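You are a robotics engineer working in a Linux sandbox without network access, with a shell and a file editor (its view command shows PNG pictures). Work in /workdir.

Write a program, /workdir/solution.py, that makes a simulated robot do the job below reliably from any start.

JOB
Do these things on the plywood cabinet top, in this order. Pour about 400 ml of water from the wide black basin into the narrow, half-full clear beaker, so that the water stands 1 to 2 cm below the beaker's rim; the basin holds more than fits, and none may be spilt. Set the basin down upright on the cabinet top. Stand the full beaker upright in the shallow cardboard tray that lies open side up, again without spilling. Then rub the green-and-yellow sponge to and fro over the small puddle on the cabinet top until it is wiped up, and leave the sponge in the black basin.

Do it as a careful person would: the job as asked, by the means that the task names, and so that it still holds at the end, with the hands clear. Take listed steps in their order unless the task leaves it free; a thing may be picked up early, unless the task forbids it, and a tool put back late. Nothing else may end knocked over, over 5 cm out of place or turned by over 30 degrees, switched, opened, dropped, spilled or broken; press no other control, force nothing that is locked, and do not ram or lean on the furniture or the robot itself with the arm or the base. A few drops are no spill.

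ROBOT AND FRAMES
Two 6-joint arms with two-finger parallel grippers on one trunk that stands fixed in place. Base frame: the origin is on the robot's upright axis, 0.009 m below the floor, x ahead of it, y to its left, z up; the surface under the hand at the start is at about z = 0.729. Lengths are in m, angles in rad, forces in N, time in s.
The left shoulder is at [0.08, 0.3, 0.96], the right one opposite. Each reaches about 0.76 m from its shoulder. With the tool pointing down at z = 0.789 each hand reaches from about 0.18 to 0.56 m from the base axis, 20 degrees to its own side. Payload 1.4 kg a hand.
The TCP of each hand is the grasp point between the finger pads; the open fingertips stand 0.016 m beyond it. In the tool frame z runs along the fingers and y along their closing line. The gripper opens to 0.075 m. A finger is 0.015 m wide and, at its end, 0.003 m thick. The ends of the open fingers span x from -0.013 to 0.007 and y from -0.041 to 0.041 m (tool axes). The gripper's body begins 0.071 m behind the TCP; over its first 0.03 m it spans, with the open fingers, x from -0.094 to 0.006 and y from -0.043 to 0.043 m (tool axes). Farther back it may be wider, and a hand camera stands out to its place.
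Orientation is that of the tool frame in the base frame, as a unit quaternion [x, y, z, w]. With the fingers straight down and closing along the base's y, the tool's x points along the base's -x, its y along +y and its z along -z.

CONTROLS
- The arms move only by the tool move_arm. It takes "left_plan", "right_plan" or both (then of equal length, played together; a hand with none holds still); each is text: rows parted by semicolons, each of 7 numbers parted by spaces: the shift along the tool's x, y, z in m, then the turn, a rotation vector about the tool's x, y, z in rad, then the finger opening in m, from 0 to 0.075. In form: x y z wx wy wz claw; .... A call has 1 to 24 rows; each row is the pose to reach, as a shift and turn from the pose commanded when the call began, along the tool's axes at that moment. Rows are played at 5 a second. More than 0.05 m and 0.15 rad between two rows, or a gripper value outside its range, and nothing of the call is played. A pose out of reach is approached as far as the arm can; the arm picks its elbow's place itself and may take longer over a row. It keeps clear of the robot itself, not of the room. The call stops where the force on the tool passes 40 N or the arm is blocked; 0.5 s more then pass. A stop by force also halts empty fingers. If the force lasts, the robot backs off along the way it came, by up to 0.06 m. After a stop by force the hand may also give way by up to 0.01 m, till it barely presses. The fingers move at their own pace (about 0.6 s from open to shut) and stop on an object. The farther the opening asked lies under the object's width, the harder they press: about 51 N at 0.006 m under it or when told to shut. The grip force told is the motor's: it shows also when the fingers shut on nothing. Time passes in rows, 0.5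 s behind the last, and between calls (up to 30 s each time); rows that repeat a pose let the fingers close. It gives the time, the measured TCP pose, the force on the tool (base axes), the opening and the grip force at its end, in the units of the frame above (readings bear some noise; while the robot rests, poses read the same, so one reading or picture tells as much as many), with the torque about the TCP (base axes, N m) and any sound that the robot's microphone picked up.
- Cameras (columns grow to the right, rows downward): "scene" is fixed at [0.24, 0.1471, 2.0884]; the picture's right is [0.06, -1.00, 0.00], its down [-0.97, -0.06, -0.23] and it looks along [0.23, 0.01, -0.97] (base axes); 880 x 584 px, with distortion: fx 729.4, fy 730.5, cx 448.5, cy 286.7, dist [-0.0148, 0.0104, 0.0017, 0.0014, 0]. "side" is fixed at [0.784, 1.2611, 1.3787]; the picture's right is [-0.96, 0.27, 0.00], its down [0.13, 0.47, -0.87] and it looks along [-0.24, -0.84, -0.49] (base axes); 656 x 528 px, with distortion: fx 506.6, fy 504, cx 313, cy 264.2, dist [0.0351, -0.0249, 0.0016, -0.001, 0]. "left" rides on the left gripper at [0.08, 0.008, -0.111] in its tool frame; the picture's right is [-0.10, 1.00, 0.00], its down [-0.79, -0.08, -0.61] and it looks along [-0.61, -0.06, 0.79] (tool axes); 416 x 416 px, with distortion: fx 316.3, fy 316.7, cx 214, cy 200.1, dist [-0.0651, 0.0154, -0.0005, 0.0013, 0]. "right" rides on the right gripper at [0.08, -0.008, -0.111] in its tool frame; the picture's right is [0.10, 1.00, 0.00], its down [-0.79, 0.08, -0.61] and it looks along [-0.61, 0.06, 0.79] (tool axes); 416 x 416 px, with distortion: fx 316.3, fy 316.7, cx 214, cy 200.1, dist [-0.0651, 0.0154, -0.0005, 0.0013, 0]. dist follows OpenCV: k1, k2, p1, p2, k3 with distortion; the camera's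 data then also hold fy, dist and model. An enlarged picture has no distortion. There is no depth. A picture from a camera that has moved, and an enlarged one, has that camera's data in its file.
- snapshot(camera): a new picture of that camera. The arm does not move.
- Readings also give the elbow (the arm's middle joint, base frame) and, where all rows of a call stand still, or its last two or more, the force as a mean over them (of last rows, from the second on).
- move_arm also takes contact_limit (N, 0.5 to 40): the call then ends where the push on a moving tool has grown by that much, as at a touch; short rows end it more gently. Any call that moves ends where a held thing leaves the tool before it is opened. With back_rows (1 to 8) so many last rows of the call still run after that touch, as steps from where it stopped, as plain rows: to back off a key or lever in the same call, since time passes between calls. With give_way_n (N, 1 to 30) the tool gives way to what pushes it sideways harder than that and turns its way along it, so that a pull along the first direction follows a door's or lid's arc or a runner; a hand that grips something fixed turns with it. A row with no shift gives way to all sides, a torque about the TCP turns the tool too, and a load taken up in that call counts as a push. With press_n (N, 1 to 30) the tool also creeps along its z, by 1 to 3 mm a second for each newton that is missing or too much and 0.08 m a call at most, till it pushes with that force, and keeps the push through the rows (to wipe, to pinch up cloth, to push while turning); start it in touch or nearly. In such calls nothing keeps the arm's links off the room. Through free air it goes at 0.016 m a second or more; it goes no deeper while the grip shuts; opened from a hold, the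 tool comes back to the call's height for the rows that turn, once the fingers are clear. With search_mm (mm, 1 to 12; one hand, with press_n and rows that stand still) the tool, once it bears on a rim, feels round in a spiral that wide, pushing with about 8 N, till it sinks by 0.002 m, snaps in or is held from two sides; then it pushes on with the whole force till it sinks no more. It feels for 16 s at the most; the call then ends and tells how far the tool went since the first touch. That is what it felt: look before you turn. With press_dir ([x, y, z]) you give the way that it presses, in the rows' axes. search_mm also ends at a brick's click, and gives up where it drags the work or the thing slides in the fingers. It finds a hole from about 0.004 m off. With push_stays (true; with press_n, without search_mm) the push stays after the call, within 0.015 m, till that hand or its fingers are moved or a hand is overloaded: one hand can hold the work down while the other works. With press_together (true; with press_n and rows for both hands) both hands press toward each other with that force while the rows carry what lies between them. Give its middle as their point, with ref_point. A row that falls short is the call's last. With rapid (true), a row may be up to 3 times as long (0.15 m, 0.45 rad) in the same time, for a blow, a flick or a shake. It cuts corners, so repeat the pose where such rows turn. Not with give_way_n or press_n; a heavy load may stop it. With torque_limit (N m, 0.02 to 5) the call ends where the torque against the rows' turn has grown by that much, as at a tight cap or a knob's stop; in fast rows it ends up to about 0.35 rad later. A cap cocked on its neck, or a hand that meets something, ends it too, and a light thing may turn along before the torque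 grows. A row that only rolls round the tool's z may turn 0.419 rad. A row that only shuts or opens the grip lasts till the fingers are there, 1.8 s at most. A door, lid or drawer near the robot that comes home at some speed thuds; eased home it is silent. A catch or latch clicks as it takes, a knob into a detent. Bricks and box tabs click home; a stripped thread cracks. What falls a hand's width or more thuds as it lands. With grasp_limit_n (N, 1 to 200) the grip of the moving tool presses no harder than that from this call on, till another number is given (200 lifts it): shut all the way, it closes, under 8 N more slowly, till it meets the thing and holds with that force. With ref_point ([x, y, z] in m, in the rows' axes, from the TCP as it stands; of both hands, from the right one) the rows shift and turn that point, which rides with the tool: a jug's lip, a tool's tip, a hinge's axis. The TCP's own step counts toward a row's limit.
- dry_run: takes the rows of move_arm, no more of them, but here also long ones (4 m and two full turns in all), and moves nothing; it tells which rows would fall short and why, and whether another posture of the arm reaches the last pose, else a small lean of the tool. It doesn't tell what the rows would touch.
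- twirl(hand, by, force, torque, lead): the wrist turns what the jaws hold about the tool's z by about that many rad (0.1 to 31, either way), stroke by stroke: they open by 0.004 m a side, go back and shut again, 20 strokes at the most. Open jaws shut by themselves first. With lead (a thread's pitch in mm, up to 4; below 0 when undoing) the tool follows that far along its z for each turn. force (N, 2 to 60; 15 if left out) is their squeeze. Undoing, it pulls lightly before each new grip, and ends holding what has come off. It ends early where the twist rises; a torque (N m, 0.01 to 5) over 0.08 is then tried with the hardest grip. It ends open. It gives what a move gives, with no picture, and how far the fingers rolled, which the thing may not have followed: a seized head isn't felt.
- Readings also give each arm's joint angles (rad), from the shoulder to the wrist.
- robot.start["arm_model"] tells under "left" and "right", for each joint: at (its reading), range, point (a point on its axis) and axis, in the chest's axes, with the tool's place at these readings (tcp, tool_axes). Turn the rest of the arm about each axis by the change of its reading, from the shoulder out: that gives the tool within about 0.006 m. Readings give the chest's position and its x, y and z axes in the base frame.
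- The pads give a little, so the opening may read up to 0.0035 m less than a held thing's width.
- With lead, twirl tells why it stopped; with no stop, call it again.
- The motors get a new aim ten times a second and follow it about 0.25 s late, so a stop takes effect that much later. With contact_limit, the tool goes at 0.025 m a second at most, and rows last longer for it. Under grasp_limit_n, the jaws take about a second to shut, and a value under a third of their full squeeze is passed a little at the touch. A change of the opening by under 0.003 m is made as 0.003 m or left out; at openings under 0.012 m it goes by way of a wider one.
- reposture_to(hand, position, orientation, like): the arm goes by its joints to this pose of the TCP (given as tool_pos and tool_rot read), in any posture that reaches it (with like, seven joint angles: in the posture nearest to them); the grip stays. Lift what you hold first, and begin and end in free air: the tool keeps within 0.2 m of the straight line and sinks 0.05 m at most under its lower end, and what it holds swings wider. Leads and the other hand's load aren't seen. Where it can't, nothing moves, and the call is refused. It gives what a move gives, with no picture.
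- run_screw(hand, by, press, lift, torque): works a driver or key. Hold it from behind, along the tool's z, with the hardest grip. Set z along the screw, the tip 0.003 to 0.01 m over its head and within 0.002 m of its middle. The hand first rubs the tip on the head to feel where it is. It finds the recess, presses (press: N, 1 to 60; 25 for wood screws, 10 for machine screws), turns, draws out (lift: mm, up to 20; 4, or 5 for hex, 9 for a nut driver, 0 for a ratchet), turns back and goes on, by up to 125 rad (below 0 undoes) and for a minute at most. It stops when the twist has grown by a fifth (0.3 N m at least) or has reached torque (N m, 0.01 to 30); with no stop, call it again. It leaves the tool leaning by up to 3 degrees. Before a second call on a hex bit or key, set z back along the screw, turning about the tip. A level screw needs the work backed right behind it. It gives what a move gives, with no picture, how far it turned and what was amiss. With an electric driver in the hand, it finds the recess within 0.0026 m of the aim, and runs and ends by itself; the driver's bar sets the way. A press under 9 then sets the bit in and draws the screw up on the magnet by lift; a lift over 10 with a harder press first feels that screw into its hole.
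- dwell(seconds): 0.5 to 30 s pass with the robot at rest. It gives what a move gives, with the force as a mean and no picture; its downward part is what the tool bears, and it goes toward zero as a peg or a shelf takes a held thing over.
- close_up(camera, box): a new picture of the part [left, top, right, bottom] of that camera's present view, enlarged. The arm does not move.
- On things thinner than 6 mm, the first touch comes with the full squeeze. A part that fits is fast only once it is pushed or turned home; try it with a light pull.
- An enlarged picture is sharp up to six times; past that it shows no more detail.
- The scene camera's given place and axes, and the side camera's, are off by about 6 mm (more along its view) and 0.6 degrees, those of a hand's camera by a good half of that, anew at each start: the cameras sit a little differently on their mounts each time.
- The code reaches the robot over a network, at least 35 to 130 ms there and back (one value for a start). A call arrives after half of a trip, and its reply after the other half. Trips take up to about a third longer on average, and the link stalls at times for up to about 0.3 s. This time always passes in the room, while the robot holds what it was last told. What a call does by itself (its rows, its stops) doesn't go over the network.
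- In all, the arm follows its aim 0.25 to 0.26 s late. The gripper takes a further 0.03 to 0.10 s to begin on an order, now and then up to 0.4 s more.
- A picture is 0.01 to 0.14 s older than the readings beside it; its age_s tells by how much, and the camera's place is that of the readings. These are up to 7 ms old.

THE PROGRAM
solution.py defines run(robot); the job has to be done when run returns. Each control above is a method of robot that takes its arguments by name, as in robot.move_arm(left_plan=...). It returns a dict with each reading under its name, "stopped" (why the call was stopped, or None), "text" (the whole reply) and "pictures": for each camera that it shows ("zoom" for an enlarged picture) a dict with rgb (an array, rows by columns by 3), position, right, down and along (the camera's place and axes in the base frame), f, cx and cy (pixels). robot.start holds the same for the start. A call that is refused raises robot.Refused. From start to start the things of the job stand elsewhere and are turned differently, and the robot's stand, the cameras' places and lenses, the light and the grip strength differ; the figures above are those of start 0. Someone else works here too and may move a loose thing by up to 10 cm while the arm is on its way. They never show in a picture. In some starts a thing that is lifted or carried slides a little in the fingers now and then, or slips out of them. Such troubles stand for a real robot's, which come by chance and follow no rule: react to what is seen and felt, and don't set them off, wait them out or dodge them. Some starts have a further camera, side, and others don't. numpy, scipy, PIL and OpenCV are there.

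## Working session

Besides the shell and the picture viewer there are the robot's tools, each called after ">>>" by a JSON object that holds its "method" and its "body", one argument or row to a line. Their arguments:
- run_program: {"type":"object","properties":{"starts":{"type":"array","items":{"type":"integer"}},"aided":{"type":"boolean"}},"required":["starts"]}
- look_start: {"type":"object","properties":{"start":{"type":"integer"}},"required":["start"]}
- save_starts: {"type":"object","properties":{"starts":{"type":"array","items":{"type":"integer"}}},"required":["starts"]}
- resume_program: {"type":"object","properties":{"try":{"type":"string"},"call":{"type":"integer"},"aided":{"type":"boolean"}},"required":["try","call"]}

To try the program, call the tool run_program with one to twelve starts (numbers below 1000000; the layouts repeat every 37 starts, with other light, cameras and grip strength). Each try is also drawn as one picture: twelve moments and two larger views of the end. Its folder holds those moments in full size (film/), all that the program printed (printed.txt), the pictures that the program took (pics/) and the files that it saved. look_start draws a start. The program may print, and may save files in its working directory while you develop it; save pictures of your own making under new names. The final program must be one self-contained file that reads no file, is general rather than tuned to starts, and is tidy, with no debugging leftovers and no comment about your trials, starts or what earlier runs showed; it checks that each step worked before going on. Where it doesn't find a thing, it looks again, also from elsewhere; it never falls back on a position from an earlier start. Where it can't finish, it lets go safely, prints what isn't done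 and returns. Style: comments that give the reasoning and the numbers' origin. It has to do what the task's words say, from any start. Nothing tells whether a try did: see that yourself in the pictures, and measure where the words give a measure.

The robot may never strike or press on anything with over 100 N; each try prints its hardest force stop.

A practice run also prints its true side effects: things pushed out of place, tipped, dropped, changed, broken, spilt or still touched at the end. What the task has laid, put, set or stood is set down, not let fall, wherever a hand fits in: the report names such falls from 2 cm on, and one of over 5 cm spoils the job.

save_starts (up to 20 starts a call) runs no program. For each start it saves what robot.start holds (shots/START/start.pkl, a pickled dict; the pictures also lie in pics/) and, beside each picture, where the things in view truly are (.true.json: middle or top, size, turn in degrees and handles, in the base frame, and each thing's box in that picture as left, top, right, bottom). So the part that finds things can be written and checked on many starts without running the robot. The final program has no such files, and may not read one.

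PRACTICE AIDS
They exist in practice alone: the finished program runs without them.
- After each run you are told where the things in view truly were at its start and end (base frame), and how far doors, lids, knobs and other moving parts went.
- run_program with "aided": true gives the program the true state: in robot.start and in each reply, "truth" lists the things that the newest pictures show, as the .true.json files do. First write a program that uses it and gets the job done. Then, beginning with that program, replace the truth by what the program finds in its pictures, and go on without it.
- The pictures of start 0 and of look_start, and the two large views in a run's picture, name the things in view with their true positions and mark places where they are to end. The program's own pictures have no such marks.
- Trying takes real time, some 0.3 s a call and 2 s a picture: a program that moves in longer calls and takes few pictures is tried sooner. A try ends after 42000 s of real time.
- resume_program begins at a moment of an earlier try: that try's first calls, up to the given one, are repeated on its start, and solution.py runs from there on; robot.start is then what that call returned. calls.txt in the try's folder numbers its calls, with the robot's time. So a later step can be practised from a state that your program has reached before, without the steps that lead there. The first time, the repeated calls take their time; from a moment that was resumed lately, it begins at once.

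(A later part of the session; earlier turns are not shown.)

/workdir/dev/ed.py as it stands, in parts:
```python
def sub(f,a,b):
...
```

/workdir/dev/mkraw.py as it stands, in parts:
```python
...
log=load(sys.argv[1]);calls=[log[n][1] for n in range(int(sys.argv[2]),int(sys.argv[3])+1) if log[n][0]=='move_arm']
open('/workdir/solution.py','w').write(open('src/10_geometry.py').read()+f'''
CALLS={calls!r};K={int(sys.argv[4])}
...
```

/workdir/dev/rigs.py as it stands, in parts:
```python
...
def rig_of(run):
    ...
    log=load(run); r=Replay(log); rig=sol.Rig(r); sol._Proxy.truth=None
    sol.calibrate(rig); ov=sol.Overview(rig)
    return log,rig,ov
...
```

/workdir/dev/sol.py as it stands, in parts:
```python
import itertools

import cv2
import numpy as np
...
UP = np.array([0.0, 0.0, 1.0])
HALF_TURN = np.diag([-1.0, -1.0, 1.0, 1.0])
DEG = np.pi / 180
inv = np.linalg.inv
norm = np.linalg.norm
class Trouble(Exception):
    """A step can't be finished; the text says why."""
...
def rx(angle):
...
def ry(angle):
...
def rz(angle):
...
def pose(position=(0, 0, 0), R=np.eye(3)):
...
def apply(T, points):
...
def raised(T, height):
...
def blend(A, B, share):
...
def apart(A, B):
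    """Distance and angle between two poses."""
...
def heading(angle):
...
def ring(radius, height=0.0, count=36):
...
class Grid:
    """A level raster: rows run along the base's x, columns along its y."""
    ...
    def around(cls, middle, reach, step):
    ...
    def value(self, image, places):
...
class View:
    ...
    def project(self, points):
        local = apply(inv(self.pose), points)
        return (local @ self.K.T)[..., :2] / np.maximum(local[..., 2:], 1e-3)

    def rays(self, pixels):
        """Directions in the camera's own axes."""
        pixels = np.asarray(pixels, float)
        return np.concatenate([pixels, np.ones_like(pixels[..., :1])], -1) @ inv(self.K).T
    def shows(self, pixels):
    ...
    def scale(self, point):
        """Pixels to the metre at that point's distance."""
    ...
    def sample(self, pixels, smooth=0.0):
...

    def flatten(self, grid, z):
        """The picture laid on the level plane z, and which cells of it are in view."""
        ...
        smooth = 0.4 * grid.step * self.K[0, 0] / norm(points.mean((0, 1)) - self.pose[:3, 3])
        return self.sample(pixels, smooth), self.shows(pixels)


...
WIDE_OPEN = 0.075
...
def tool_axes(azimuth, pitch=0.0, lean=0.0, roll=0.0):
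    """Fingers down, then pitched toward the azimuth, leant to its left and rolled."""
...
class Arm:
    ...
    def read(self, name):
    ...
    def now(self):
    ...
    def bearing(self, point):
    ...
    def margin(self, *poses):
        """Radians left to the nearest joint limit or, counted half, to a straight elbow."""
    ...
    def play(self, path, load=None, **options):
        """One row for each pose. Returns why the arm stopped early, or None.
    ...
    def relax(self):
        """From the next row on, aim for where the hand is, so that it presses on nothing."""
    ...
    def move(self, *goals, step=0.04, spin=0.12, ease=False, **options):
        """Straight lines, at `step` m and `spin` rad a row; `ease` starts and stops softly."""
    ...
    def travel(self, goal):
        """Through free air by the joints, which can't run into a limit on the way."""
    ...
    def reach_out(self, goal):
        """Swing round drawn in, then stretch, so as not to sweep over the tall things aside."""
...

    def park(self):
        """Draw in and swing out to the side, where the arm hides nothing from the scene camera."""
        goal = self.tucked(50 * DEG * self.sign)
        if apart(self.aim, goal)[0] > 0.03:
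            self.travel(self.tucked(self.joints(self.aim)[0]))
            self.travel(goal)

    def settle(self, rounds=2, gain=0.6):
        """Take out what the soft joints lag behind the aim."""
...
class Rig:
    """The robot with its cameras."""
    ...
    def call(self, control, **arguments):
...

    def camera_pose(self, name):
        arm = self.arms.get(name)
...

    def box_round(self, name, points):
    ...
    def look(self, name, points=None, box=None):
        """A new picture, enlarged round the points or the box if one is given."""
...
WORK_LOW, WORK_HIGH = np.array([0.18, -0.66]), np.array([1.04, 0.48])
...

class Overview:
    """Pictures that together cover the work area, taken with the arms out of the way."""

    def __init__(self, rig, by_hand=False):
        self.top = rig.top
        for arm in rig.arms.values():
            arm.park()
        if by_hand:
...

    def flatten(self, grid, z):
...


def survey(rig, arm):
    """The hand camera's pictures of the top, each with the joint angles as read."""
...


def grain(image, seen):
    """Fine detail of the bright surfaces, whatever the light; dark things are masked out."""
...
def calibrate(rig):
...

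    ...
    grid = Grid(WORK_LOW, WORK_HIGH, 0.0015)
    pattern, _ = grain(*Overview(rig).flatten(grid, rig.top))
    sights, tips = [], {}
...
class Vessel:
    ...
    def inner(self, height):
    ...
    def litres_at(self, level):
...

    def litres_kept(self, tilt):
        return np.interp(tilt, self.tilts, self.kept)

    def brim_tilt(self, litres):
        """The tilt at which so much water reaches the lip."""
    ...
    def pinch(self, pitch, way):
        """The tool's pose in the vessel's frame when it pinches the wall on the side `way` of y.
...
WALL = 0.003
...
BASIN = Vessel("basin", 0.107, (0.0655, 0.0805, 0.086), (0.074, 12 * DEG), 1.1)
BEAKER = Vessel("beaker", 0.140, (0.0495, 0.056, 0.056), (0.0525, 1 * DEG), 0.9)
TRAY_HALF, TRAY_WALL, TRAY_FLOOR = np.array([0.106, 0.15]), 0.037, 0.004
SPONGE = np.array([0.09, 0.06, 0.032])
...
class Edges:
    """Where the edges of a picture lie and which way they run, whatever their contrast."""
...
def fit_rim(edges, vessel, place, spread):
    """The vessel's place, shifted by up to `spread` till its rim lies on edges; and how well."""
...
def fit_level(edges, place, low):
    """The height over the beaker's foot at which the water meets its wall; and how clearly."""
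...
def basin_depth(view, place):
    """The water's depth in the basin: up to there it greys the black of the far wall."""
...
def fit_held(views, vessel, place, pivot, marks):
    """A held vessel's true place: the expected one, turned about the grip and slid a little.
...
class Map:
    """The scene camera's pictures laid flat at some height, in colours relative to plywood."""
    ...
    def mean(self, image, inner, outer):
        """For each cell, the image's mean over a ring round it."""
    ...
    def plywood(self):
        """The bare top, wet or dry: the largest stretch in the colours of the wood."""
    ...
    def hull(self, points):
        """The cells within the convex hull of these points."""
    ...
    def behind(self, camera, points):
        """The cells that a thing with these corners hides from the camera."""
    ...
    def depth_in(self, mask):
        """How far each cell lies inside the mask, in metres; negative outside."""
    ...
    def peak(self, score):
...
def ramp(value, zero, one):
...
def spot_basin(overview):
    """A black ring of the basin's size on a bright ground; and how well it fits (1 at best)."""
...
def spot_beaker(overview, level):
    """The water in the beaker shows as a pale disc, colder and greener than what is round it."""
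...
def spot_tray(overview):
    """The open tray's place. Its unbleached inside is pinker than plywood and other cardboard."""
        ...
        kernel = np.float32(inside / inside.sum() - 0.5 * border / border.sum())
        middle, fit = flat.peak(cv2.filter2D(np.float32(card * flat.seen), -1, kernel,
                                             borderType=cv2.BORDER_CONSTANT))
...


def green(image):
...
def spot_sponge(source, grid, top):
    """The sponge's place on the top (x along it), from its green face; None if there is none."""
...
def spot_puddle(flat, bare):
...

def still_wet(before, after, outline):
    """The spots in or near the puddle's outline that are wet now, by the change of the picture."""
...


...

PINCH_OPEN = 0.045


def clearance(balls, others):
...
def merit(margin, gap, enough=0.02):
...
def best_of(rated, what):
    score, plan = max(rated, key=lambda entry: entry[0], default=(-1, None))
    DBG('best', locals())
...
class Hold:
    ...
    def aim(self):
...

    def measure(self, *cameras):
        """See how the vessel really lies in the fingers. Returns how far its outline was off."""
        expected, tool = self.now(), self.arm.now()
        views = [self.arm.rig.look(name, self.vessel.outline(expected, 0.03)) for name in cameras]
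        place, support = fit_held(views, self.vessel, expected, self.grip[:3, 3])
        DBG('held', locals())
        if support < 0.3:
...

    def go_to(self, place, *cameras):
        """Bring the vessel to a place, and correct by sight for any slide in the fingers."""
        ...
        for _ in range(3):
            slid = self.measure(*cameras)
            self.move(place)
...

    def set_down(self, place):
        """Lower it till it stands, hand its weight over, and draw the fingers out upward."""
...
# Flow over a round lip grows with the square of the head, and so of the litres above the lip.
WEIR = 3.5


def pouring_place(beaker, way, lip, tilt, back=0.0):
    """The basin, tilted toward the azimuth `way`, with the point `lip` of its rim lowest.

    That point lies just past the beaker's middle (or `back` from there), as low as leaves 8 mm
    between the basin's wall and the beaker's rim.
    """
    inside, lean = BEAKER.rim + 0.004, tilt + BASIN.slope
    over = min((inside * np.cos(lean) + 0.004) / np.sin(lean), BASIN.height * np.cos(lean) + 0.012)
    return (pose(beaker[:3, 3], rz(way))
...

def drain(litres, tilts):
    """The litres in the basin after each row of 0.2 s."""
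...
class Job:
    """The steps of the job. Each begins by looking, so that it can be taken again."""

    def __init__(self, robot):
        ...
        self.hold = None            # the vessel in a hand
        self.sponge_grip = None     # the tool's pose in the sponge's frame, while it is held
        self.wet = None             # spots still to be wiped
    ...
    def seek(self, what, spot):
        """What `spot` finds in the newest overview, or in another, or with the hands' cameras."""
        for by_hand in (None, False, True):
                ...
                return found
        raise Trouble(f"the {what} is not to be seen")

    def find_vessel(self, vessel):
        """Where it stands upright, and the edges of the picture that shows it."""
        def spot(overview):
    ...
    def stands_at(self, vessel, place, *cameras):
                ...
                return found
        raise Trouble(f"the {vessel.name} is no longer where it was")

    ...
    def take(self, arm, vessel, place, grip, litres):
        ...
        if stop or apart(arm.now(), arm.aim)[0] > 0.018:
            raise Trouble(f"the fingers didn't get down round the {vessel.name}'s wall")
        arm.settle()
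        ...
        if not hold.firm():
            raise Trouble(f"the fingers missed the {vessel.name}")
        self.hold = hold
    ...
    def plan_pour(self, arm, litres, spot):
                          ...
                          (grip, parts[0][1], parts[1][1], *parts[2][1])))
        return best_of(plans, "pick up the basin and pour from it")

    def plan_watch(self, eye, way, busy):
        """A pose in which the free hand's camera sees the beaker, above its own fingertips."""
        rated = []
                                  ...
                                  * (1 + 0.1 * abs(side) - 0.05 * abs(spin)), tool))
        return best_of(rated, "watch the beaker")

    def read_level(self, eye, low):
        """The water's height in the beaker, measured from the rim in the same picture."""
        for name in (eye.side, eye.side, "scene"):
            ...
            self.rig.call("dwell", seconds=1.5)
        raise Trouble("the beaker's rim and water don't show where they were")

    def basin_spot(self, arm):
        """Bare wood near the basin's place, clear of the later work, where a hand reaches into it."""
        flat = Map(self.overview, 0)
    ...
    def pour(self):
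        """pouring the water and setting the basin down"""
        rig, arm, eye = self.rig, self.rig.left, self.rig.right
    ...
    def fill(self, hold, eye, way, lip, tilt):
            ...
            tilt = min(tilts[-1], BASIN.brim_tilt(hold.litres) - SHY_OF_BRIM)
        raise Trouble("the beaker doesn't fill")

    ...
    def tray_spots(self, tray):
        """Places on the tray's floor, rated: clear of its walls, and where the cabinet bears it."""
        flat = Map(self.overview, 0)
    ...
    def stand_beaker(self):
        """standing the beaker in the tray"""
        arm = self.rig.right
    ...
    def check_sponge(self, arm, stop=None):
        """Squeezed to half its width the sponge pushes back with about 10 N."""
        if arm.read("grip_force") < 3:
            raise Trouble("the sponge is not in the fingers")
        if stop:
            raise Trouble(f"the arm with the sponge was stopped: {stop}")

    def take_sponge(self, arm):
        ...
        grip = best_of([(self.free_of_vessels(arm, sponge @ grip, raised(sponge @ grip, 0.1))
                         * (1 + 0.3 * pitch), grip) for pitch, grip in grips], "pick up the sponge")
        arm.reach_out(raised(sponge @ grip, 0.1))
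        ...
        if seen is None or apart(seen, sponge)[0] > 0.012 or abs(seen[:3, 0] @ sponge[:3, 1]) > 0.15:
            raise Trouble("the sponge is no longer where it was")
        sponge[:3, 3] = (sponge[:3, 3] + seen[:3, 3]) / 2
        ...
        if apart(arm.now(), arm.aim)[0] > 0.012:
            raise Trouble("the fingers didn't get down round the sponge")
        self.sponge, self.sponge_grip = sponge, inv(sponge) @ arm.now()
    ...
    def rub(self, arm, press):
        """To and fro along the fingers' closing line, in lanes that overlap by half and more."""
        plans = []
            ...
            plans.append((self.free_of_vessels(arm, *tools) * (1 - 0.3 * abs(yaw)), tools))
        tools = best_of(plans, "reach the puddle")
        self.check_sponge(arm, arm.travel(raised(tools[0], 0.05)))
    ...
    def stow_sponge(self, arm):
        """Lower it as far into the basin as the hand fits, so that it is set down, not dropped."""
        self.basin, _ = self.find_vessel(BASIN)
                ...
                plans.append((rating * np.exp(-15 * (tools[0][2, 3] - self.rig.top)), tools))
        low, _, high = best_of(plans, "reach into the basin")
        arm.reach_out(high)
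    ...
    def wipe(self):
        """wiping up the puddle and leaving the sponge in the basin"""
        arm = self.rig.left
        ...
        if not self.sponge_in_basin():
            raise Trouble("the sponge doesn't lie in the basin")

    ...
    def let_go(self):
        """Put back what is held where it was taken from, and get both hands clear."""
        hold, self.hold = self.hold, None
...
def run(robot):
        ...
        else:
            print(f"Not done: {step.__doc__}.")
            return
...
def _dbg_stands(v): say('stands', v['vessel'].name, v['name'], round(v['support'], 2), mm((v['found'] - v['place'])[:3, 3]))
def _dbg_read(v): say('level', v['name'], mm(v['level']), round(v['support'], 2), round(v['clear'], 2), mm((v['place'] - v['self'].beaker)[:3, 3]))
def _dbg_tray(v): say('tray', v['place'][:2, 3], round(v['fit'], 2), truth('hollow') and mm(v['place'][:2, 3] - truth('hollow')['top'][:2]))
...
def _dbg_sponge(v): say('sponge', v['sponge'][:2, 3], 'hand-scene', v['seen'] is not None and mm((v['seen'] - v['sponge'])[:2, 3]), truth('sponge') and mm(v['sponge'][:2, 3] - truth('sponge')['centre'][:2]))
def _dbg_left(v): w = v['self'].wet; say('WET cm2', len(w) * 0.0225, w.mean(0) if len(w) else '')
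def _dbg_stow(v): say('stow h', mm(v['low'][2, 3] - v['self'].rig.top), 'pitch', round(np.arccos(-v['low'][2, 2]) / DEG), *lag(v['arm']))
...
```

```bash
cd /workdir/dev; cp -r src src_ctx2; python3 - <<'E'
from ed import sub
G='src/10_geometry.py'
sub(G,'''        return self.sample(pixels, smooth), self.shows(pixels)
''','''        clear = np.ones(self.rgb.shape[:2], np.uint8)
        for ball in self.balls[apply(inv(self.pose), self.balls[:, :3])[:, 2] > 2 * self.balls[:, 3]]:
            cv2.circle(clear, np.int32(self.project(ball[:3])).tolist(),
                       int(1.25 * ball[3] * self.scale(ball[:3])), 0, -1)
        clear = cv2.remap(clear, np.float32(np.clip(pixels, -9, 1e4)), None, cv2.INTER_NEAREST)
        return self.sample(pixels, smooth), self.shows(pixels) & (clear > 0)
''')
sub(G,'''[..., 2:]



def hidden''','''[..., 2:]


def hidden''')
C='src/30_calib.py'
s=open(C).read();a=s.index('class Overview');b=s.index('    def flatten(self, grid, z)')
s=s[:a]+'''class Overview:
    """Pictures that together cover the work area."""

    def __init__(self, top, tiles):
        self.top, self.tiles = top, tiles

'''+s[b:]
s=s.replace('''def survey(rig, arm):''','''def scene_overview(rig):
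    """The scene camera's, enlarged in four parts."""
    left, top, right, bottom = rig.box_round("scene", [
        [x, y, rig.top] for x in (WORK_LOW[0], WORK_HIGH[0]) for y in (WORK_LOW[1], WORK_HIGH[1])])
    u, v = (left + right) / 2, (top + bottom) / 2
    return Overview(rig.top, [rig.look("scene", box=[a, b, c, d])
                              for a, c in ((left, u + 6), (u - 6, right))
                              for b, d in ((top, v + 6), (v - 6, bottom))])


def hand_overview(rig):
    return Overview(rig.top, [view for arm in rig.arms.values() for view, _ in survey(rig, arm)])


def survey(rig, arm):''')
s=s.replace('''    pattern, _ = grain(*Overview(rig).flatten(grid, rig.top))''','''    rig.park()
    pattern, _ = grain(*scene_overview(rig).flatten(grid, rig.top))''')
open(C,'w').write(s)
A='src/20_arm.py'
sub(A,'''    def camera_pose(self, name):''','''    def park(self):
        for arm in self.arms.values():
            arm.park()

    def camera_pose(self, name):''')
S='src/50_see.py'
sub(S,'np.float32(card * flat.seen)','np.float32((card - 0.4) * flat.seen)')
H='src/60_hold.py'
sub(H,'''        place, support = fit_held(views, self.vessel, expected, self.grip[:3, 3])
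''','''        marks = []
        if self.vessel is BEAKER:       # rim and water line show through it, and look much alike
            level = BEAKER.level_of(self.litres)
            marks = [ring(BEAKER.rim, BEAKER.height, 72), ring(BEAKER.inner(level), level, 72)]
        place, support = fit_held(views, self.vessel, expected, self.grip[:3, 3], marks)
''')
sub(H,'WEIR = 3.5','WEIR = 6.7')
sub(H,'BEAKER.rim + 0.004, tilt','BEAKER.rim - 0.006, tilt')
sub(H,'(inside * np.cos(lean) + 0.004)','(inside * np.cos(lean) + 0.006)')
sub(H,'just past the beaker','just short of the beaker')
sub('src/40_vessel.py','''    def litres_kept(''','''    def level_of(self, litres):
        levels = np.linspace(WALL, self.height)
        return np.interp(litres, self.litres_at(levels), levels)

    def litres_kept(''')
sub('rigs.py','sol.calibrate(rig); ov=sol.Overview(rig)','sol.calibrate(rig); ov=sol.scene_overview(rig)')
E
cat > src/70_job.py <<'E'


# ----------------------------------------------------------------------- job

# The middle of the 1 to 2 cm asked for, and the level from which no more is poured.
FULL_LEVEL, FULL_ENOUGH = BEAKER.height - 0.015, BEAKER.height - 0.0185
TRIES = 5


class Job:
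    """The steps of the job. Each begins by looking, so that it can be taken again."""

    def __init__(self, robot):
        self.rig = Rig(robot)
        self.overview = None
        self.places = {}            # where each vessel stands
        self.water = None           # litres in both vessels together
        self.level = BEAKER.height / 2
        self.hold = None            # the vessel in a hand
        self.basin_goal = None
        self.sponge = None          # where it was picked up
        self.sponge_grip = None     # the tool's pose in the sponge's frame, while it is held
        self.puddle = None          # its outline, and the map of the top before wiping

    def calibrate(self):
        calibrate(self.rig)

    # ---- finding things

    def seek(self, what, spot):
        """What `spot` finds in the newest overview, or in another, or with the hands' cameras."""
        for look_again in (scene_overview, hand_overview, None):
            found = spot(self.overview)
            if found is not None:
                return found
            if look_again:
                self.overview = look_again(self.rig)
        raise Trouble(f"the {what} is not to be seen")

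    def look_round(self):
        """A new overview with the arms out of the way; returns the edges round each vessel."""
        self.rig.park()
        self.overview = scene_overview(self.rig)
        edges = {}
        for vessel in (BASIN, BEAKER):
            self.places[vessel], edges[vessel] = self.find_vessel(vessel)
        return edges

    def find_vessel(self, vessel):
        """Where it stands upright, and the edges of the picture that shows it."""
        def spot(overview):
            middle, fit = spot_basin(overview) if vessel is BASIN else spot_beaker(overview, self.level)
            if fit < 0.3:
                return None
            rough = pose([*middle, self.rig.top])
            for view in [self.rig.look("scene", vessel.outline(rough, 0.025))] + overview.tiles:
                edges = Edges(view, apply(rough, vessel.height * UP))
                place, support = fit_rim(edges, vessel, rough, [0.02, 0.02, 0])
                if support > 0.4:
                    DBG('vessel', locals())
                    return place, edges
            return None
        return self.seek(vessel.name, spot)

    def confirm(self, vessel, arm):
        """Look whether the vessel still stands there, since someone may have moved it."""
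        place = self.places[vessel]
        for name, rise in (("scene", 0), (arm.side, 0.006)):
            edges = Edges(self.rig.look(name, vessel.outline(place, 0.025)),
                          apply(place, vessel.height * UP))
            found, support = fit_rim(edges, vessel, place, [0.012, 0.012, rise])
            DBG('stands', locals())
            if support > 0.45:
                self.places[vessel] = pose([*found[:2, 3], place[2, 3]], place[:3, :3])
                return self.places[vessel]
        raise Trouble(f"the {vessel.name} is no longer where it was")

    def find_tray(self):
        def spot(overview):
            place, fit = spot_tray(overview)
            DBG('tray', locals())
            return place if fit > 0.25 else None
        return self.seek("tray", spot)

    def find_sponge(self):
        grid = Grid(WORK_LOW, WORK_HIGH, 0.001)
        return self.seek("sponge", lambda overview: spot_sponge(overview, grid, self.rig.top))

    def find_puddle(self):
        def spot(overview):
            flat = Map(overview, 0, step=0.0015)
            beaker = flat.behind(self.rig.scene_pose, BEAKER.outline(self.places[BEAKER]))
            outline, clear = spot_puddle(flat, flat.depth_in(flat.plywood() & ~beaker) > 0.005)
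            return (outline, flat) if clear > 0.4 else None
        return self.seek("puddle", spot)

    # ---- taking up and setting down the vessels

    def best_side(self, arm, vessel, grip, place):
        """The vessel's frame at that place, spun so that the arm best reaches the grip; rated."""
        other, rated = BEAKER if vessel is BASIN else BASIN, []
        for angle in np.arange(-80, 81, 8) * DEG:
            spun = pose(place[:3, 3], rz(arm.bearing(place[:3, 3]) + angle))
            tools = spun @ grip, raised(spun @ grip, 0.07)
            gap = other.gap(self.places[other], arm.balls(*tools))
            rated.append((merit(arm.margin(*tools), gap) * (1 - 0.05 * abs(angle)), spun))
        return max(rated, key=RATING)

    def best_spot(self, arm, vessel, grip, spots):
        sides = [(rating, *self.best_side(arm, vessel, grip, spot)) for rating, spot in spots]
        return max(((max(rating, 0.01) * score, spun) for rating, score, spun in sides), key=RATING)

    def plan_carry(self, arm, vessel, spots):
        """The grip, and the vessel's frame as it stands and on the best of the rated spots."""
        plans = []
        for pitch in np.arange(30, 66, 5) * DEG:
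            grip = vessel.pinch(pitch, arm.sign)
            start = self.best_side(arm, vessel, grip, self.places[vessel])
            end = self.best_spot(arm, vessel, grip, spots)
            # Steeper fingers reach deeper down the wall, flatter ones farther out.
            plans.append((min(start[0], end[0]) * (1.5 - pitch), (grip, start[1], end[1])))
        return best_of(plans, f"carry the {vessel.name}")

    def take(self, arm, vessel, place, grip):
        self.places[vessel], arm.claw = place, PINCH_OPEN
        arm.reach_out(raised(place @ grip, 0.07))
        arm.settle(1)
        place = self.confirm(vessel, arm)
        stop = arm.move(place @ grip, step=0.012, ease=True)
        if stop or apart(arm.now(), arm.aim)[0] > 0.018:
            raise Trouble(f"the fingers didn't get down round the {vessel.name}'s wall")
        arm.settle()
        DBG('at', locals())
        self.confirm(vessel, arm)
        arm.grip(0.016)
        arm.grip(0.0)
        DBG('at', locals())
        in_beaker = BEAKER.litres_at(self.level)
        hold = Hold(arm, vessel, place, grip, in_beaker if vessel is BEAKER else self.water - in_beaker)
        if not hold.firm():
            raise Trouble(f"the fingers missed the {vessel.name}")
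        self.hold = hold
        hold.lift(0.02)
        return hold

    def put(self, place, eye):
        self.hold.go_to(raised(place, 0.015), eye)
        self.hold.set_down(place)
        self.hold = None

    # ---- pouring

    def read_water(self, edges):
        """How much there is in all; read once, while no drops hang on the walls."""
        level, clear = fit_level(edges[BEAKER], self.places[BEAKER], 0.4 * BEAKER.height)
        water = (BEAKER.litres_at(level)
                 + BASIN.litres_at(basin_depth(edges[BASIN].view, self.places[BASIN])))
        if clear < 0.3 or level > FULL_ENOUGH or water < BEAKER.litres_at(FULL_LEVEL):
            raise Trouble("the water's levels don't show")
        self.level, self.water = level, water

    def basin_spot(self, arm):
        """Bare wood near the basin's place, clear of the later work, where a hand reaches into it."""
        basin, sponge, puddle = self.places[BASIN], self.find_sponge(), self.find_puddle()[0]
        flat = Map(self.overview, 0)
        unseen = flat.behind(self.rig.scene_pose, BASIN.outline(basin, 0.012))
        nearest = ndimage.distance_transform_edt(unseen, return_indices=True)[1]

        def away(point):
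            return norm(flat.grid.xy - point[:2], axis=-1)

        wood = flat.plywood()[tuple(nearest)] | (away(basin[:3, 3]) < BASIN.foot + 0.006)
        room = flat.depth_in(wood) - BASIN.foot
        cost = (0.3 * away(basin[:3, 3]) + (room < 0) + 5 * np.maximum(0.015 - room, 0)
                + 2 * np.maximum(away(arm.shoulder) - 0.61, 0)
                + 3 * np.maximum(0.2 - away(self.places[BEAKER][:3, 3]), 0)
                + 3 * np.maximum(0.19 - away(sponge[:3, 3]), 0)
                + 5 * np.maximum(0.19 - away(puddle.mean(0)), 0))
        return pose([*flat.peak(-cost)[0], self.rig.top])

    def plan_pour(self, arm, litres, spot):
        """The grip, the basin's frame as it stands and as it is set down, and how it is tipped."""
        basin, beaker = self.places[BASIN], self.places[BEAKER]
        tilts = np.linspace(BASIN.brim_tilt(litres) - SHY_OF_BRIM,
                            BASIN.brim_tilt(self.water - BEAKER.litres_at(FULL_LEVEL)) + 9 * DEG, 3)
        plans = []
        for pitch in np.arange(40, 66, 5) * DEG:
            grip, pours = BASIN.pinch(pitch, arm.sign), []
            for across, lip in itertools.product(range(30, 151, 10), range(90, 136, 15)):
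                spout = Spout(beaker, arm.bearing(beaker[:3, 3]) - across * DEG, -lip * DEG)
                tools = [place @ grip for place in (spout.beside(), *map(spout.tilted, tilts))]
                passing = [BASIN.balls(blend(end, spout.beside(), share))
                           for end in (basin, spot) for share in (0.4, 0.7)]
                gap = BEAKER.gap(beaker, np.concatenate([arm.balls(*tools), *passing]))
                detour = apart(basin, spout.beside())[0]
                pours.append((merit(arm.margin(*tools) - 0.1, gap) * (1 - 0.3 * detour), spout))
            parts = [self.best_side(arm, BASIN, grip, place) for place in (basin, spot)]
            ratings, choices = zip(*parts, max(pours, key=RATING))
            plans.append((min(ratings) * (1.5 - pitch), (grip, *choices)))
        return best_of(plans, "pick up the basin and pour from it")

    def plan_watch(self, eye, spout, busy):
        """A pose in which the free hand's camera sees the beaker, above its own fingertips."""
        rated = []
        for side, spin, distance in itertools.product(
                np.array([-70, -50, -30, 0, 30, 50, 70]) * DEG, np.arange(-90, 91, 15) * DEG, (0.36, 0.42)):
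            R = rz(spout.way + np.pi + side) @ ry(35 * DEG) @ np.eye(3)[[2, 0, 1]] @ rz(spin)
            camera = pose(apply(spout.beaker, 0.13 * UP) - distance * R[:, 2], R @ rx(-13 * DEG))
            tool = camera @ inv(eye.mount)
            balls = eye.balls(tool)
            gap = min(clearance(balls, busy), (balls[:, 2] - balls[:, 3]).min() - self.rig.top - TRAY_WALL)
            rated.append((merit(eye.margin(tool), gap, 0.06)
                          * (1 + 0.1 * abs(side) - 0.05 * abs(spin)), tool))
        return best_of(rated, "watch the beaker")

    def read_level(self, eye):
        """The water's height in the beaker, measured from the rim in the same picture."""
        beaker = self.places[BEAKER]
        for name in (eye.side, eye.side, "scene"):
            edges = Edges(self.rig.look(name, BEAKER.outline(beaker, 0.02)),
                          apply(beaker, BEAKER.height * UP))
            place, support = fit_rim(edges, BEAKER, beaker, [0.01, 0.01, 0.008])
            level, clear = fit_level(edges, place, self.level - 0.006)
            DBG('read', locals())
            if support > 0.45 and clear > 0.4:
                self.level = level
                return BEAKER.litres_at(level)
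            self.rig.call("dwell", seconds=1.5)
        raise Trouble("the beaker's rim and water don't show where they were")

    def pour(self):
        arm, eye = self.rig.left, self.rig.right
        edges = self.look_round()
        if self.water is None:
            self.read_water(edges)
        litres = self.water - BEAKER.litres_at(self.level)
        grip, origin, self.basin_goal, spout = self.plan_pour(arm, litres, self.basin_spot(arm))
        places = [spout.tilted(tilt * DEG) for tilt in (25, 45, 65)]
        watch = self.plan_watch(eye, spout, np.concatenate(
            [arm.balls(place @ grip) for place in places] + [BASIN.balls(place) for place in places]))
        DBG('plan', locals())
        eye.claw = WIDE_OPEN
        eye.reach_out(watch)

        hold = self.take(arm, BASIN, origin, grip)
        spout.beaker = self.confirm(BEAKER, eye)
        hold.move(spout.beside())
        arm.settle(1)
        spout.beaker = self.confirm(BEAKER, eye)
        tilt = BASIN.brim_tilt(litres) - SHY_OF_BRIM
        hold.retreat = [spout.tilted(tilt - 5 * DEG, back=0.02), spout.beside()]
        hold.go_to(hold.retreat[0], eye)
        for _ in range(7):
            hold.go_to(spout.tilted(tilt), eye)
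            tilt = self.dip(hold, eye, spout, tilt)
            if self.level > FULL_ENOUGH:
                return
        raise Trouble("the beaker doesn't fill")

    def dip(self, hold, eye, spout, tilt):
        """Pour one measure and see what it brought. Returns the tilt to wait at."""
        before = self.read_level(eye)
        if self.level > FULL_ENOUGH:
            return tilt
        missing = BEAKER.litres_at(FULL_LEVEL) - before
        # The first dip stops well short, and shows how much the basin really holds.
        wanted = 0.62 * missing if missing > 0.24 else missing
        litres, tilts = hold.litres, plan_dip(hold.litres, wanted, tilt)
        hold.play([spout.tilted(tilt) for tilt in tilts[1:]], drain(litres, tilts))
        self.rig.call("dwell", seconds=2.5)      # for the waves to die down
        poured = self.read_level(eye) - before
        # A degree of tilt, about what the soft wrist is off by, explains 0.015 l of the surplus.
        surplus = poured - wanted
        hold.litres = litres - poured + surplus - np.clip(surplus, -0.015, 0.015)
        self.water = hold.litres + before + poured
        DBG('dip', locals())
        return min(tilts[-1], BASIN.brim_tilt(hold.litres) - SHY_OF_BRIM)

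    def set_basin_down(self):
        arm = self.rig.left
        if not self.hold:
            self.look_round()
            grip, origin, self.basin_goal = self.plan_carry(arm, BASIN, [(1, self.basin_spot(arm))])
            self.take(arm, BASIN, origin, grip)
        self.hold.back_off()
        self.hold.move(raised(self.basin_goal, 0.045))
        self.put(self.basin_goal, self.rig.right)

    # ---- the beaker into the tray

    def tray_spots(self, tray):
        """Places on the tray's floor, rated: clear of its walls, and where the cabinet bears it."""
        flat = Map(self.overview, 0)
        borne, spots = flat.depth_in(flat.hull(flat.grid.xy[flat.plywood()])), []
        for x, y in itertools.product(np.linspace(-0.03, 0.03, 5), np.linspace(-0.075, 0.075, 9)):
            place = tray @ pose([x, y, 0])
            inside = flat.grid.value(borne, place[None, :2, 3])[0]
            spots.append((ramp(room_in_tray(tray, place), 0, 0.05) * ramp(inside, -0.01, 0.07)
                          - 0.1 * np.hypot(x, y), place))
        return sorted(spots, key=RATING)[-25:]

    def stand_beaker(self):
        arm, over = self.rig.right, TRAY_WALL + 0.025
        self.look_round()
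        tray = self.find_tray()
        grip, origin, spot = self.plan_carry(arm, BEAKER, self.tray_spots(tray))
        DBG('plan', locals())
        hold = self.take(arm, BEAKER, origin, grip)
        hold.go_to(raised(origin, over), arm)
        for _ in range(3):
            hold.retreat = [raised(spot, over)]
            hold.move(raised(spot, over))
            tray, fit = spot_tray(scene_overview(self.rig))
            DBG('tray2', locals())
            if room_in_tray(tray, spot) > 0.012:
                break
            spot = best_of([self.best_spot(arm, BEAKER, grip, self.tray_spots(tray))], "follow the tray")
        else:
            raise Trouble("the tray doesn't stay under the beaker")
        self.put(spot, arm)
        self.look_round()
        if room_in_tray(self.find_tray(), self.places[BEAKER]) < -0.01:
            raise Trouble("the beaker doesn't stand in the tray")

    # ---- wiping, and the sponge into the basin

    def free_of_vessels(self, arm, *tools):
        balls = arm.balls(*tools)
        return merit(arm.margin(*tools), min(vessel.gap(place, balls) for vessel, place in self.places.items()))

    def carry_sponge(self, arm, *goals, step):
        """Squeezed to half its width the sponge pushes back with about 10 N; that shows it is held."""
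        for _ in range(3):
            stop = arm.move(*goals, step=step)
            if stop:    # a sponge that shifts in the fingers is reported as lost, though it stays
                arm.grip(arm.claw)
            if arm.read("grip_force") < 3:
                raise Trouble("the sponge is not in the fingers")
            if not stop:
                return
        raise Trouble(f"the arm with the sponge was stopped: {stop}")

    def take_sponge(self, arm):
        sponge, arm.claw = self.find_sponge(), WIDE_OPEN
        # Across its width, the fingertips 1 cm above the top; pitched, it later reaches farther.
        grips = [(pitch, pose(0.026 * UP, tool_axes(flip, pitch)))
                 for flip in (0, np.pi) for pitch in np.array([-10, 0, 10, 20]) * DEG]
        back = pose([0.02, 0, -0.09])        # from here the hand's camera sees all of it
        grip = best_of([(self.free_of_vessels(arm, sponge @ grip, sponge @ grip @ back)
                         * (1 + 0.3 * pitch), grip) for pitch, grip in grips], "pick up the sponge")
        arm.reach_out(sponge @ grip @ back)
        arm.settle(1)
        for name in (arm.side, "scene"):
            seen = spot_sponge(self.rig.look(name), Grid.around(sponge[:2, 3], 0.09, 0.001), self.rig.top)
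            DBG('sponge', locals())
            if seen is not None and apart(seen, sponge)[0] < 0.012 and abs(seen[:3, 0] @ sponge[:3, 1]) < 0.15:
                break
        else:
            raise Trouble("the sponge is no longer where it was")
        sponge[:3, 3] = seen[:3, 3]
        for height, step in ((0.035, 0.02), (0, 0.01)):
            arm.move(raised(sponge @ grip, height), step=step)
            arm.settle(1)
        DBG('at', locals())
        if apart(arm.now(), arm.aim)[0] > 0.012:
            raise Trouble("the fingers didn't get down round the sponge")
        self.sponge = sponge if grip[1, 1] > 0 else sponge @ HALF_TURN     # x toward the gripper's body
        self.sponge_grip = inv(self.sponge) @ arm.now()
        arm.grip(0.032)
        self.carry_sponge(arm, raised(arm.aim, 0.05), step=0.015)

    def rub(self, arm, wet, press):
        """To and fro along the fingers' closing line, in lanes that overlap by half and more."""
        plans = []
        for yaw in np.arange(-75, 76, 15) * DEG:
            frame = pose(self.rig.top * UP, rz(yaw))
            spots = wet @ frame[:2, :2]
            # The sponge trails by 2 cm, and only its middle wipes at the ends of a stroke.
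            low, high = spots.min(0) - [-0.025, 0.02], spots.max(0) + [-0.025, 0.02]
            lanes = (np.linspace(high[0], low[0], int((high[0] - low[0]) / 0.04) + 2)
                     if high[0] > low[0] else [(low[0] + high[0]) / 2])
            tools = [frame @ pose([x, y, -press]) @ self.sponge_grip
                     for x in lanes for y in [high[1], low[1]] * 2 + [high[1]]]
            plans.append((self.free_of_vessels(arm, *tools) * (1 - 0.3 * abs(yaw)), tools))
        tools = best_of(plans, "reach the puddle")
        arm.travel(raised(tools[0], 0.05))
        self.carry_sponge(arm, raised(tools[0], 0.04), step=0.02)
        arm.settle(1)
        self.carry_sponge(arm, tools[0], step=0.012)
        self.carry_sponge(arm, *tools[1:], step=0.025)
        DBG('at', locals())
        self.carry_sponge(arm, raised(tools[-1], 0.1), step=0.02)

    def wipe(self):
        arm = self.rig.left
        if self.puddle is None:
            self.puddle = self.find_puddle()
            wet = self.puddle[0]
        else:
            wet = self.find_wet()
        # The soft arm turns a few millimetres of command below the top into about 4 N.
        for press in (0.005, 0.008, 0.012):
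            if len(wet):
                if self.sponge_grip is None:
                    self.take_sponge(arm)
                self.rub(arm, wet, press)
                wet = self.find_wet()
        if len(wet):
            print("Not done: some of the puddle still shows after three rounds of wiping.")

    def find_wet(self):
        self.look_round()
        wet = still_wet(*self.puddle, Map(self.overview, 0, step=0.0015))
        DBG('left', locals())
        return wet

    def stow_sponge(self):
        """Lower it as far into the basin as the hand fits, so that it is set down, not dropped."""
        arm = self.rig.left
        if self.sponge_grip is None:
            if self.sponge_in_basin():
                return
            self.take_sponge(arm)
        basin, plans = self.places[BASIN], []
        corners = SPONGE * list(itertools.product((-0.5, 0.5), (-0.45, 0.45), (0, 1)))
        for yaw, tilt, x, z in itertools.product(
                np.arange(-30, 31, 15) * DEG, np.arange(0, 56, 5) * DEG,
                (-0.012, -0.004, 0.004), np.arange(0.008, 0.05, 0.008)):
            place = pose([x, 0, 0], ry(-tilt)) @ pose(-SPONGE[2] / 2 * UP)
            place = (pose(basin[:3, 3], rz(arm.bearing(basin[:3, 3]) + yaw))
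                     @ raised(place, z - apply(place, corners)[:, 2].min()))
            tools = [raised(place, height) @ self.sponge_grip for height in (0, 0.04, 0.135 - z)]
            balls = np.r_[arm.balls(*tools), np.c_[apply(place, corners), np.zeros(8)]]
            rating = merit(arm.margin(*tools), BASIN.gap(basin, balls, hollow=True), 0.007)
            plans.append((rating * np.exp(-15 * (tools[0][2, 3] - self.rig.top)), tools))
        low, _, high = best_of(plans, "reach into the basin")
        arm.reach_out(high)
        arm.settle(1)
        shift = self.confirm(BASIN, arm) @ inv(basin)
        self.carry_sponge(arm, shift @ low, step=0.012)
        DBG('stow', locals())
        arm.relax()
        arm.grip(0.068)
        self.sponge_grip = None
        arm.move(shift @ high, step=0.015)
        if not self.sponge_in_basin():
            raise Trouble("the sponge doesn't lie in the basin")

    def sponge_in_basin(self):
        self.look_round()
        middle = self.places[BASIN][:2, 3]
        grid = Grid.around(middle, 0.07, 0.002)
        image, seen = self.overview.flatten(grid, self.rig.top + 0.04)
        inside = seen & (norm(grid.xy - middle, axis=-1) < BASIN.inner(0.04))
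        yellow = image[..., 1] + 10 > 1.4 * (image[..., 2] + 10)
        DBG('inbasin', locals())
        return ((green(image) | yellow) & inside).sum() * grid.step ** 2 > 0.2 * SPONGE[0] * SPONGE[1]

    # ---- when a step fails

    def let_go(self):
        """Put back what is held where it was taken from, and get both hands clear."""
        hold, self.hold, left = self.hold, None, self.rig.left
        if hold:
            hold.put_back()
        if self.sponge_grip is not None:
            if left.read("grip_force") > 3:
                left.move(raised(left.aim, max(self.rig.top + 0.18 - left.aim[2, 3], 0)))
                left.travel(raised(self.sponge @ self.sponge_grip, 0.15))
                left.move(self.sponge @ self.sponge_grip, step=0.015)
            self.sponge_grip = None
            left.grip(WIDE_OPEN)
        for arm in self.rig.arms.values():
            arm.load = np.zeros(4)
            arm.relax()
            arm.grip(max(arm.claw, PINCH_OPEN))
            arm.move(raised(arm.aim, max(self.rig.top + 0.18 - arm.aim[2, 3], 0)), step=0.02)
        self.rig.park()


def run(robot):
    job = Job(robot)
    steps = [(job.calibrate, "measuring the arms and cameras"),
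             (job.pour, "pouring the water"),
             (job.set_basin_down, "setting the basin down"),
             (job.stand_beaker, "standing the beaker in the tray"),
             (job.wipe, "wiping up the puddle"),
             (job.stow_sponge, "leaving the sponge in the basin")]
    for done, (step, words) in enumerate(steps):
        for _ in range(TRIES):
            try:
                step()
                break
            except (Trouble, robot.Refused) as trouble:
                print(f"Trouble in {words}: {trouble}.")
                DBG('trouble', locals())
                job.let_go()
        else:
            print("Not done: " + ", ".join(words for _, words in steps[done:]) + ".")
            return
E
python3 - <<'E'
from ed import sub
H='src/60_hold.py'
s=open(H).read();a=s.index('def pouring_place');b=s.index('def drain')
s=s[:a]+'''class Spout:
    """Places of the basin for pouring toward the azimuth `way` over the point `lip` of its rim."""

    def __init__(self, beaker, way, lip):
        self.beaker, self.way, self.lip = beaker, way, lip

    def beside(self):
        """Upright, a hand's width from the beaker."""
        return pose(self.beaker[:3, 3] - 0.19 * heading(self.way) + 0.09 * UP, rz(self.way - self.lip))

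    def tilted(self, tilt, back=0.0):
        """The lip just short of the beaker's middle, since the stream shoots ahead of it.

        It is as low as leaves a centimetre between the basin's wall and the beaker's rim.
        """
        inside, lean = BEAKER.rim - 0.006, tilt + BASIN.slope
        over = min((inside * np.cos(lean) + 0.006) / np.sin(lean), BASIN.height * np.cos(lean) + 0.014)
        return (pose(self.beaker[:3, 3], rz(self.way))
                @ pose([inside - BEAKER.rim - back, 0, BEAKER.height + over + back / 2], ry(tilt))
                @ pose([-BASIN.rim, 0, -BASIN.height], rz(-self.lip)))


'''+s[b:]
s=s.replace('PINCH_OPEN = 0.045\n','PINCH_OPEN = 0.045\nRATING = operator.itemgetter(0)\n').replace('key=lambda entry: entry[0], default','key=RATING, default')
s=s.replace('def measure(self, *cameras)','def measure(self, eye)').replace('for name in cameras]','for name in ("scene", eye.side)]').replace('def go_to(self, place, *cameras)','def go_to(self, place, eye)').replace('self.measure(*cameras)','self.measure(eye)')
s=s.replace('''    def set_down(self, place):''','''    def back_off(self):
        while self.retreat:
            self.move(self.retreat[0])
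            self.retreat.pop(0)

    def put_back(self):
        for _ in range(3):
            try:
                if self.firm():
                    self.back_off()
                    self.move(raised(self.origin, max(self.aim()[2, 3] - self.origin[2, 3], 0)))
                    self.set_down(self.origin)
                return
            except Trouble as trouble:
                print(f"Trouble in putting the {self.vessel.name} back: {trouble}.")

    def set_down(self, place):''')
open(H,'w').write(s)
sub('src/10_geometry.py','import itertools\n','import itertools\nimport operator\n')
sub('src/50_see.py','def still_wet(before, after, outline):','def still_wet(outline, before, after):')
open('src/40_vessel.py','a').write('''

def room_in_tray(tray, beaker):
    """From the foot of a beaker at that place to the tray's nearest wall; negative outside."""
    return (TRAY_HALF - np.abs((inv(tray) @ beaker)[:2, 3])).min() - BEAKER.foot
''')
import re
s=open('dbg.py').read()
s=s.replace("v['self'].beaker","v['beaker']")
s=re.sub(r"def _dbg_plan.*\n","""def _dbg_plan(v): sp = v.get('spot', v['self'].basin_goal); say('plan pitch', round(np.arcsin(v['grip'][0, 2]) / DEG), 'yaws', [round(np.arctan2(p[1, 0], p[0, 0]) / DEG) for p in (v['origin'], sp)], 'spot', sp[:2, 3], 'spout' in v and [round(v['spout'].way / DEG), round(v['spout'].lip / DEG)])\n""",s)
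s=re.sub(r"def _dbg_dip.*\n","""def _dbg_dip(v): say('DIP litres', round(v['litres'], 3), 'wanted', round(v['wanted'], 3), 'poured', round(v['poured'], 3), 'infer', mm(v['self'].level), 'tilts', (v['tilts'][[0, v['tilts'].argmax(), -1]] / DEG).round(1), len(v['tilts']))\n""",s)
s=s.replace("w = v['self'].wet;","w = v['wet'];")
s+='''def _dbg_tray2(v): say('tray2', v['tray'][:2, 3], round(v['fit'], 2), 'room', mm(room_in_tray(v['tray'], v['spot'])))
def _dbg_inbasin(v): say('inbasin', [round((m & v['inside']).sum() * 4e-6 / 0.0054, 2).item() for m in (green(v['image']), v['yellow'])])
'''
open('dbg.py','w').write(s)
E
./mk.sh; python3 -m pyflakes sol.py 2>&1 | head
```

```text
python3.13: No module named pyflakes
```

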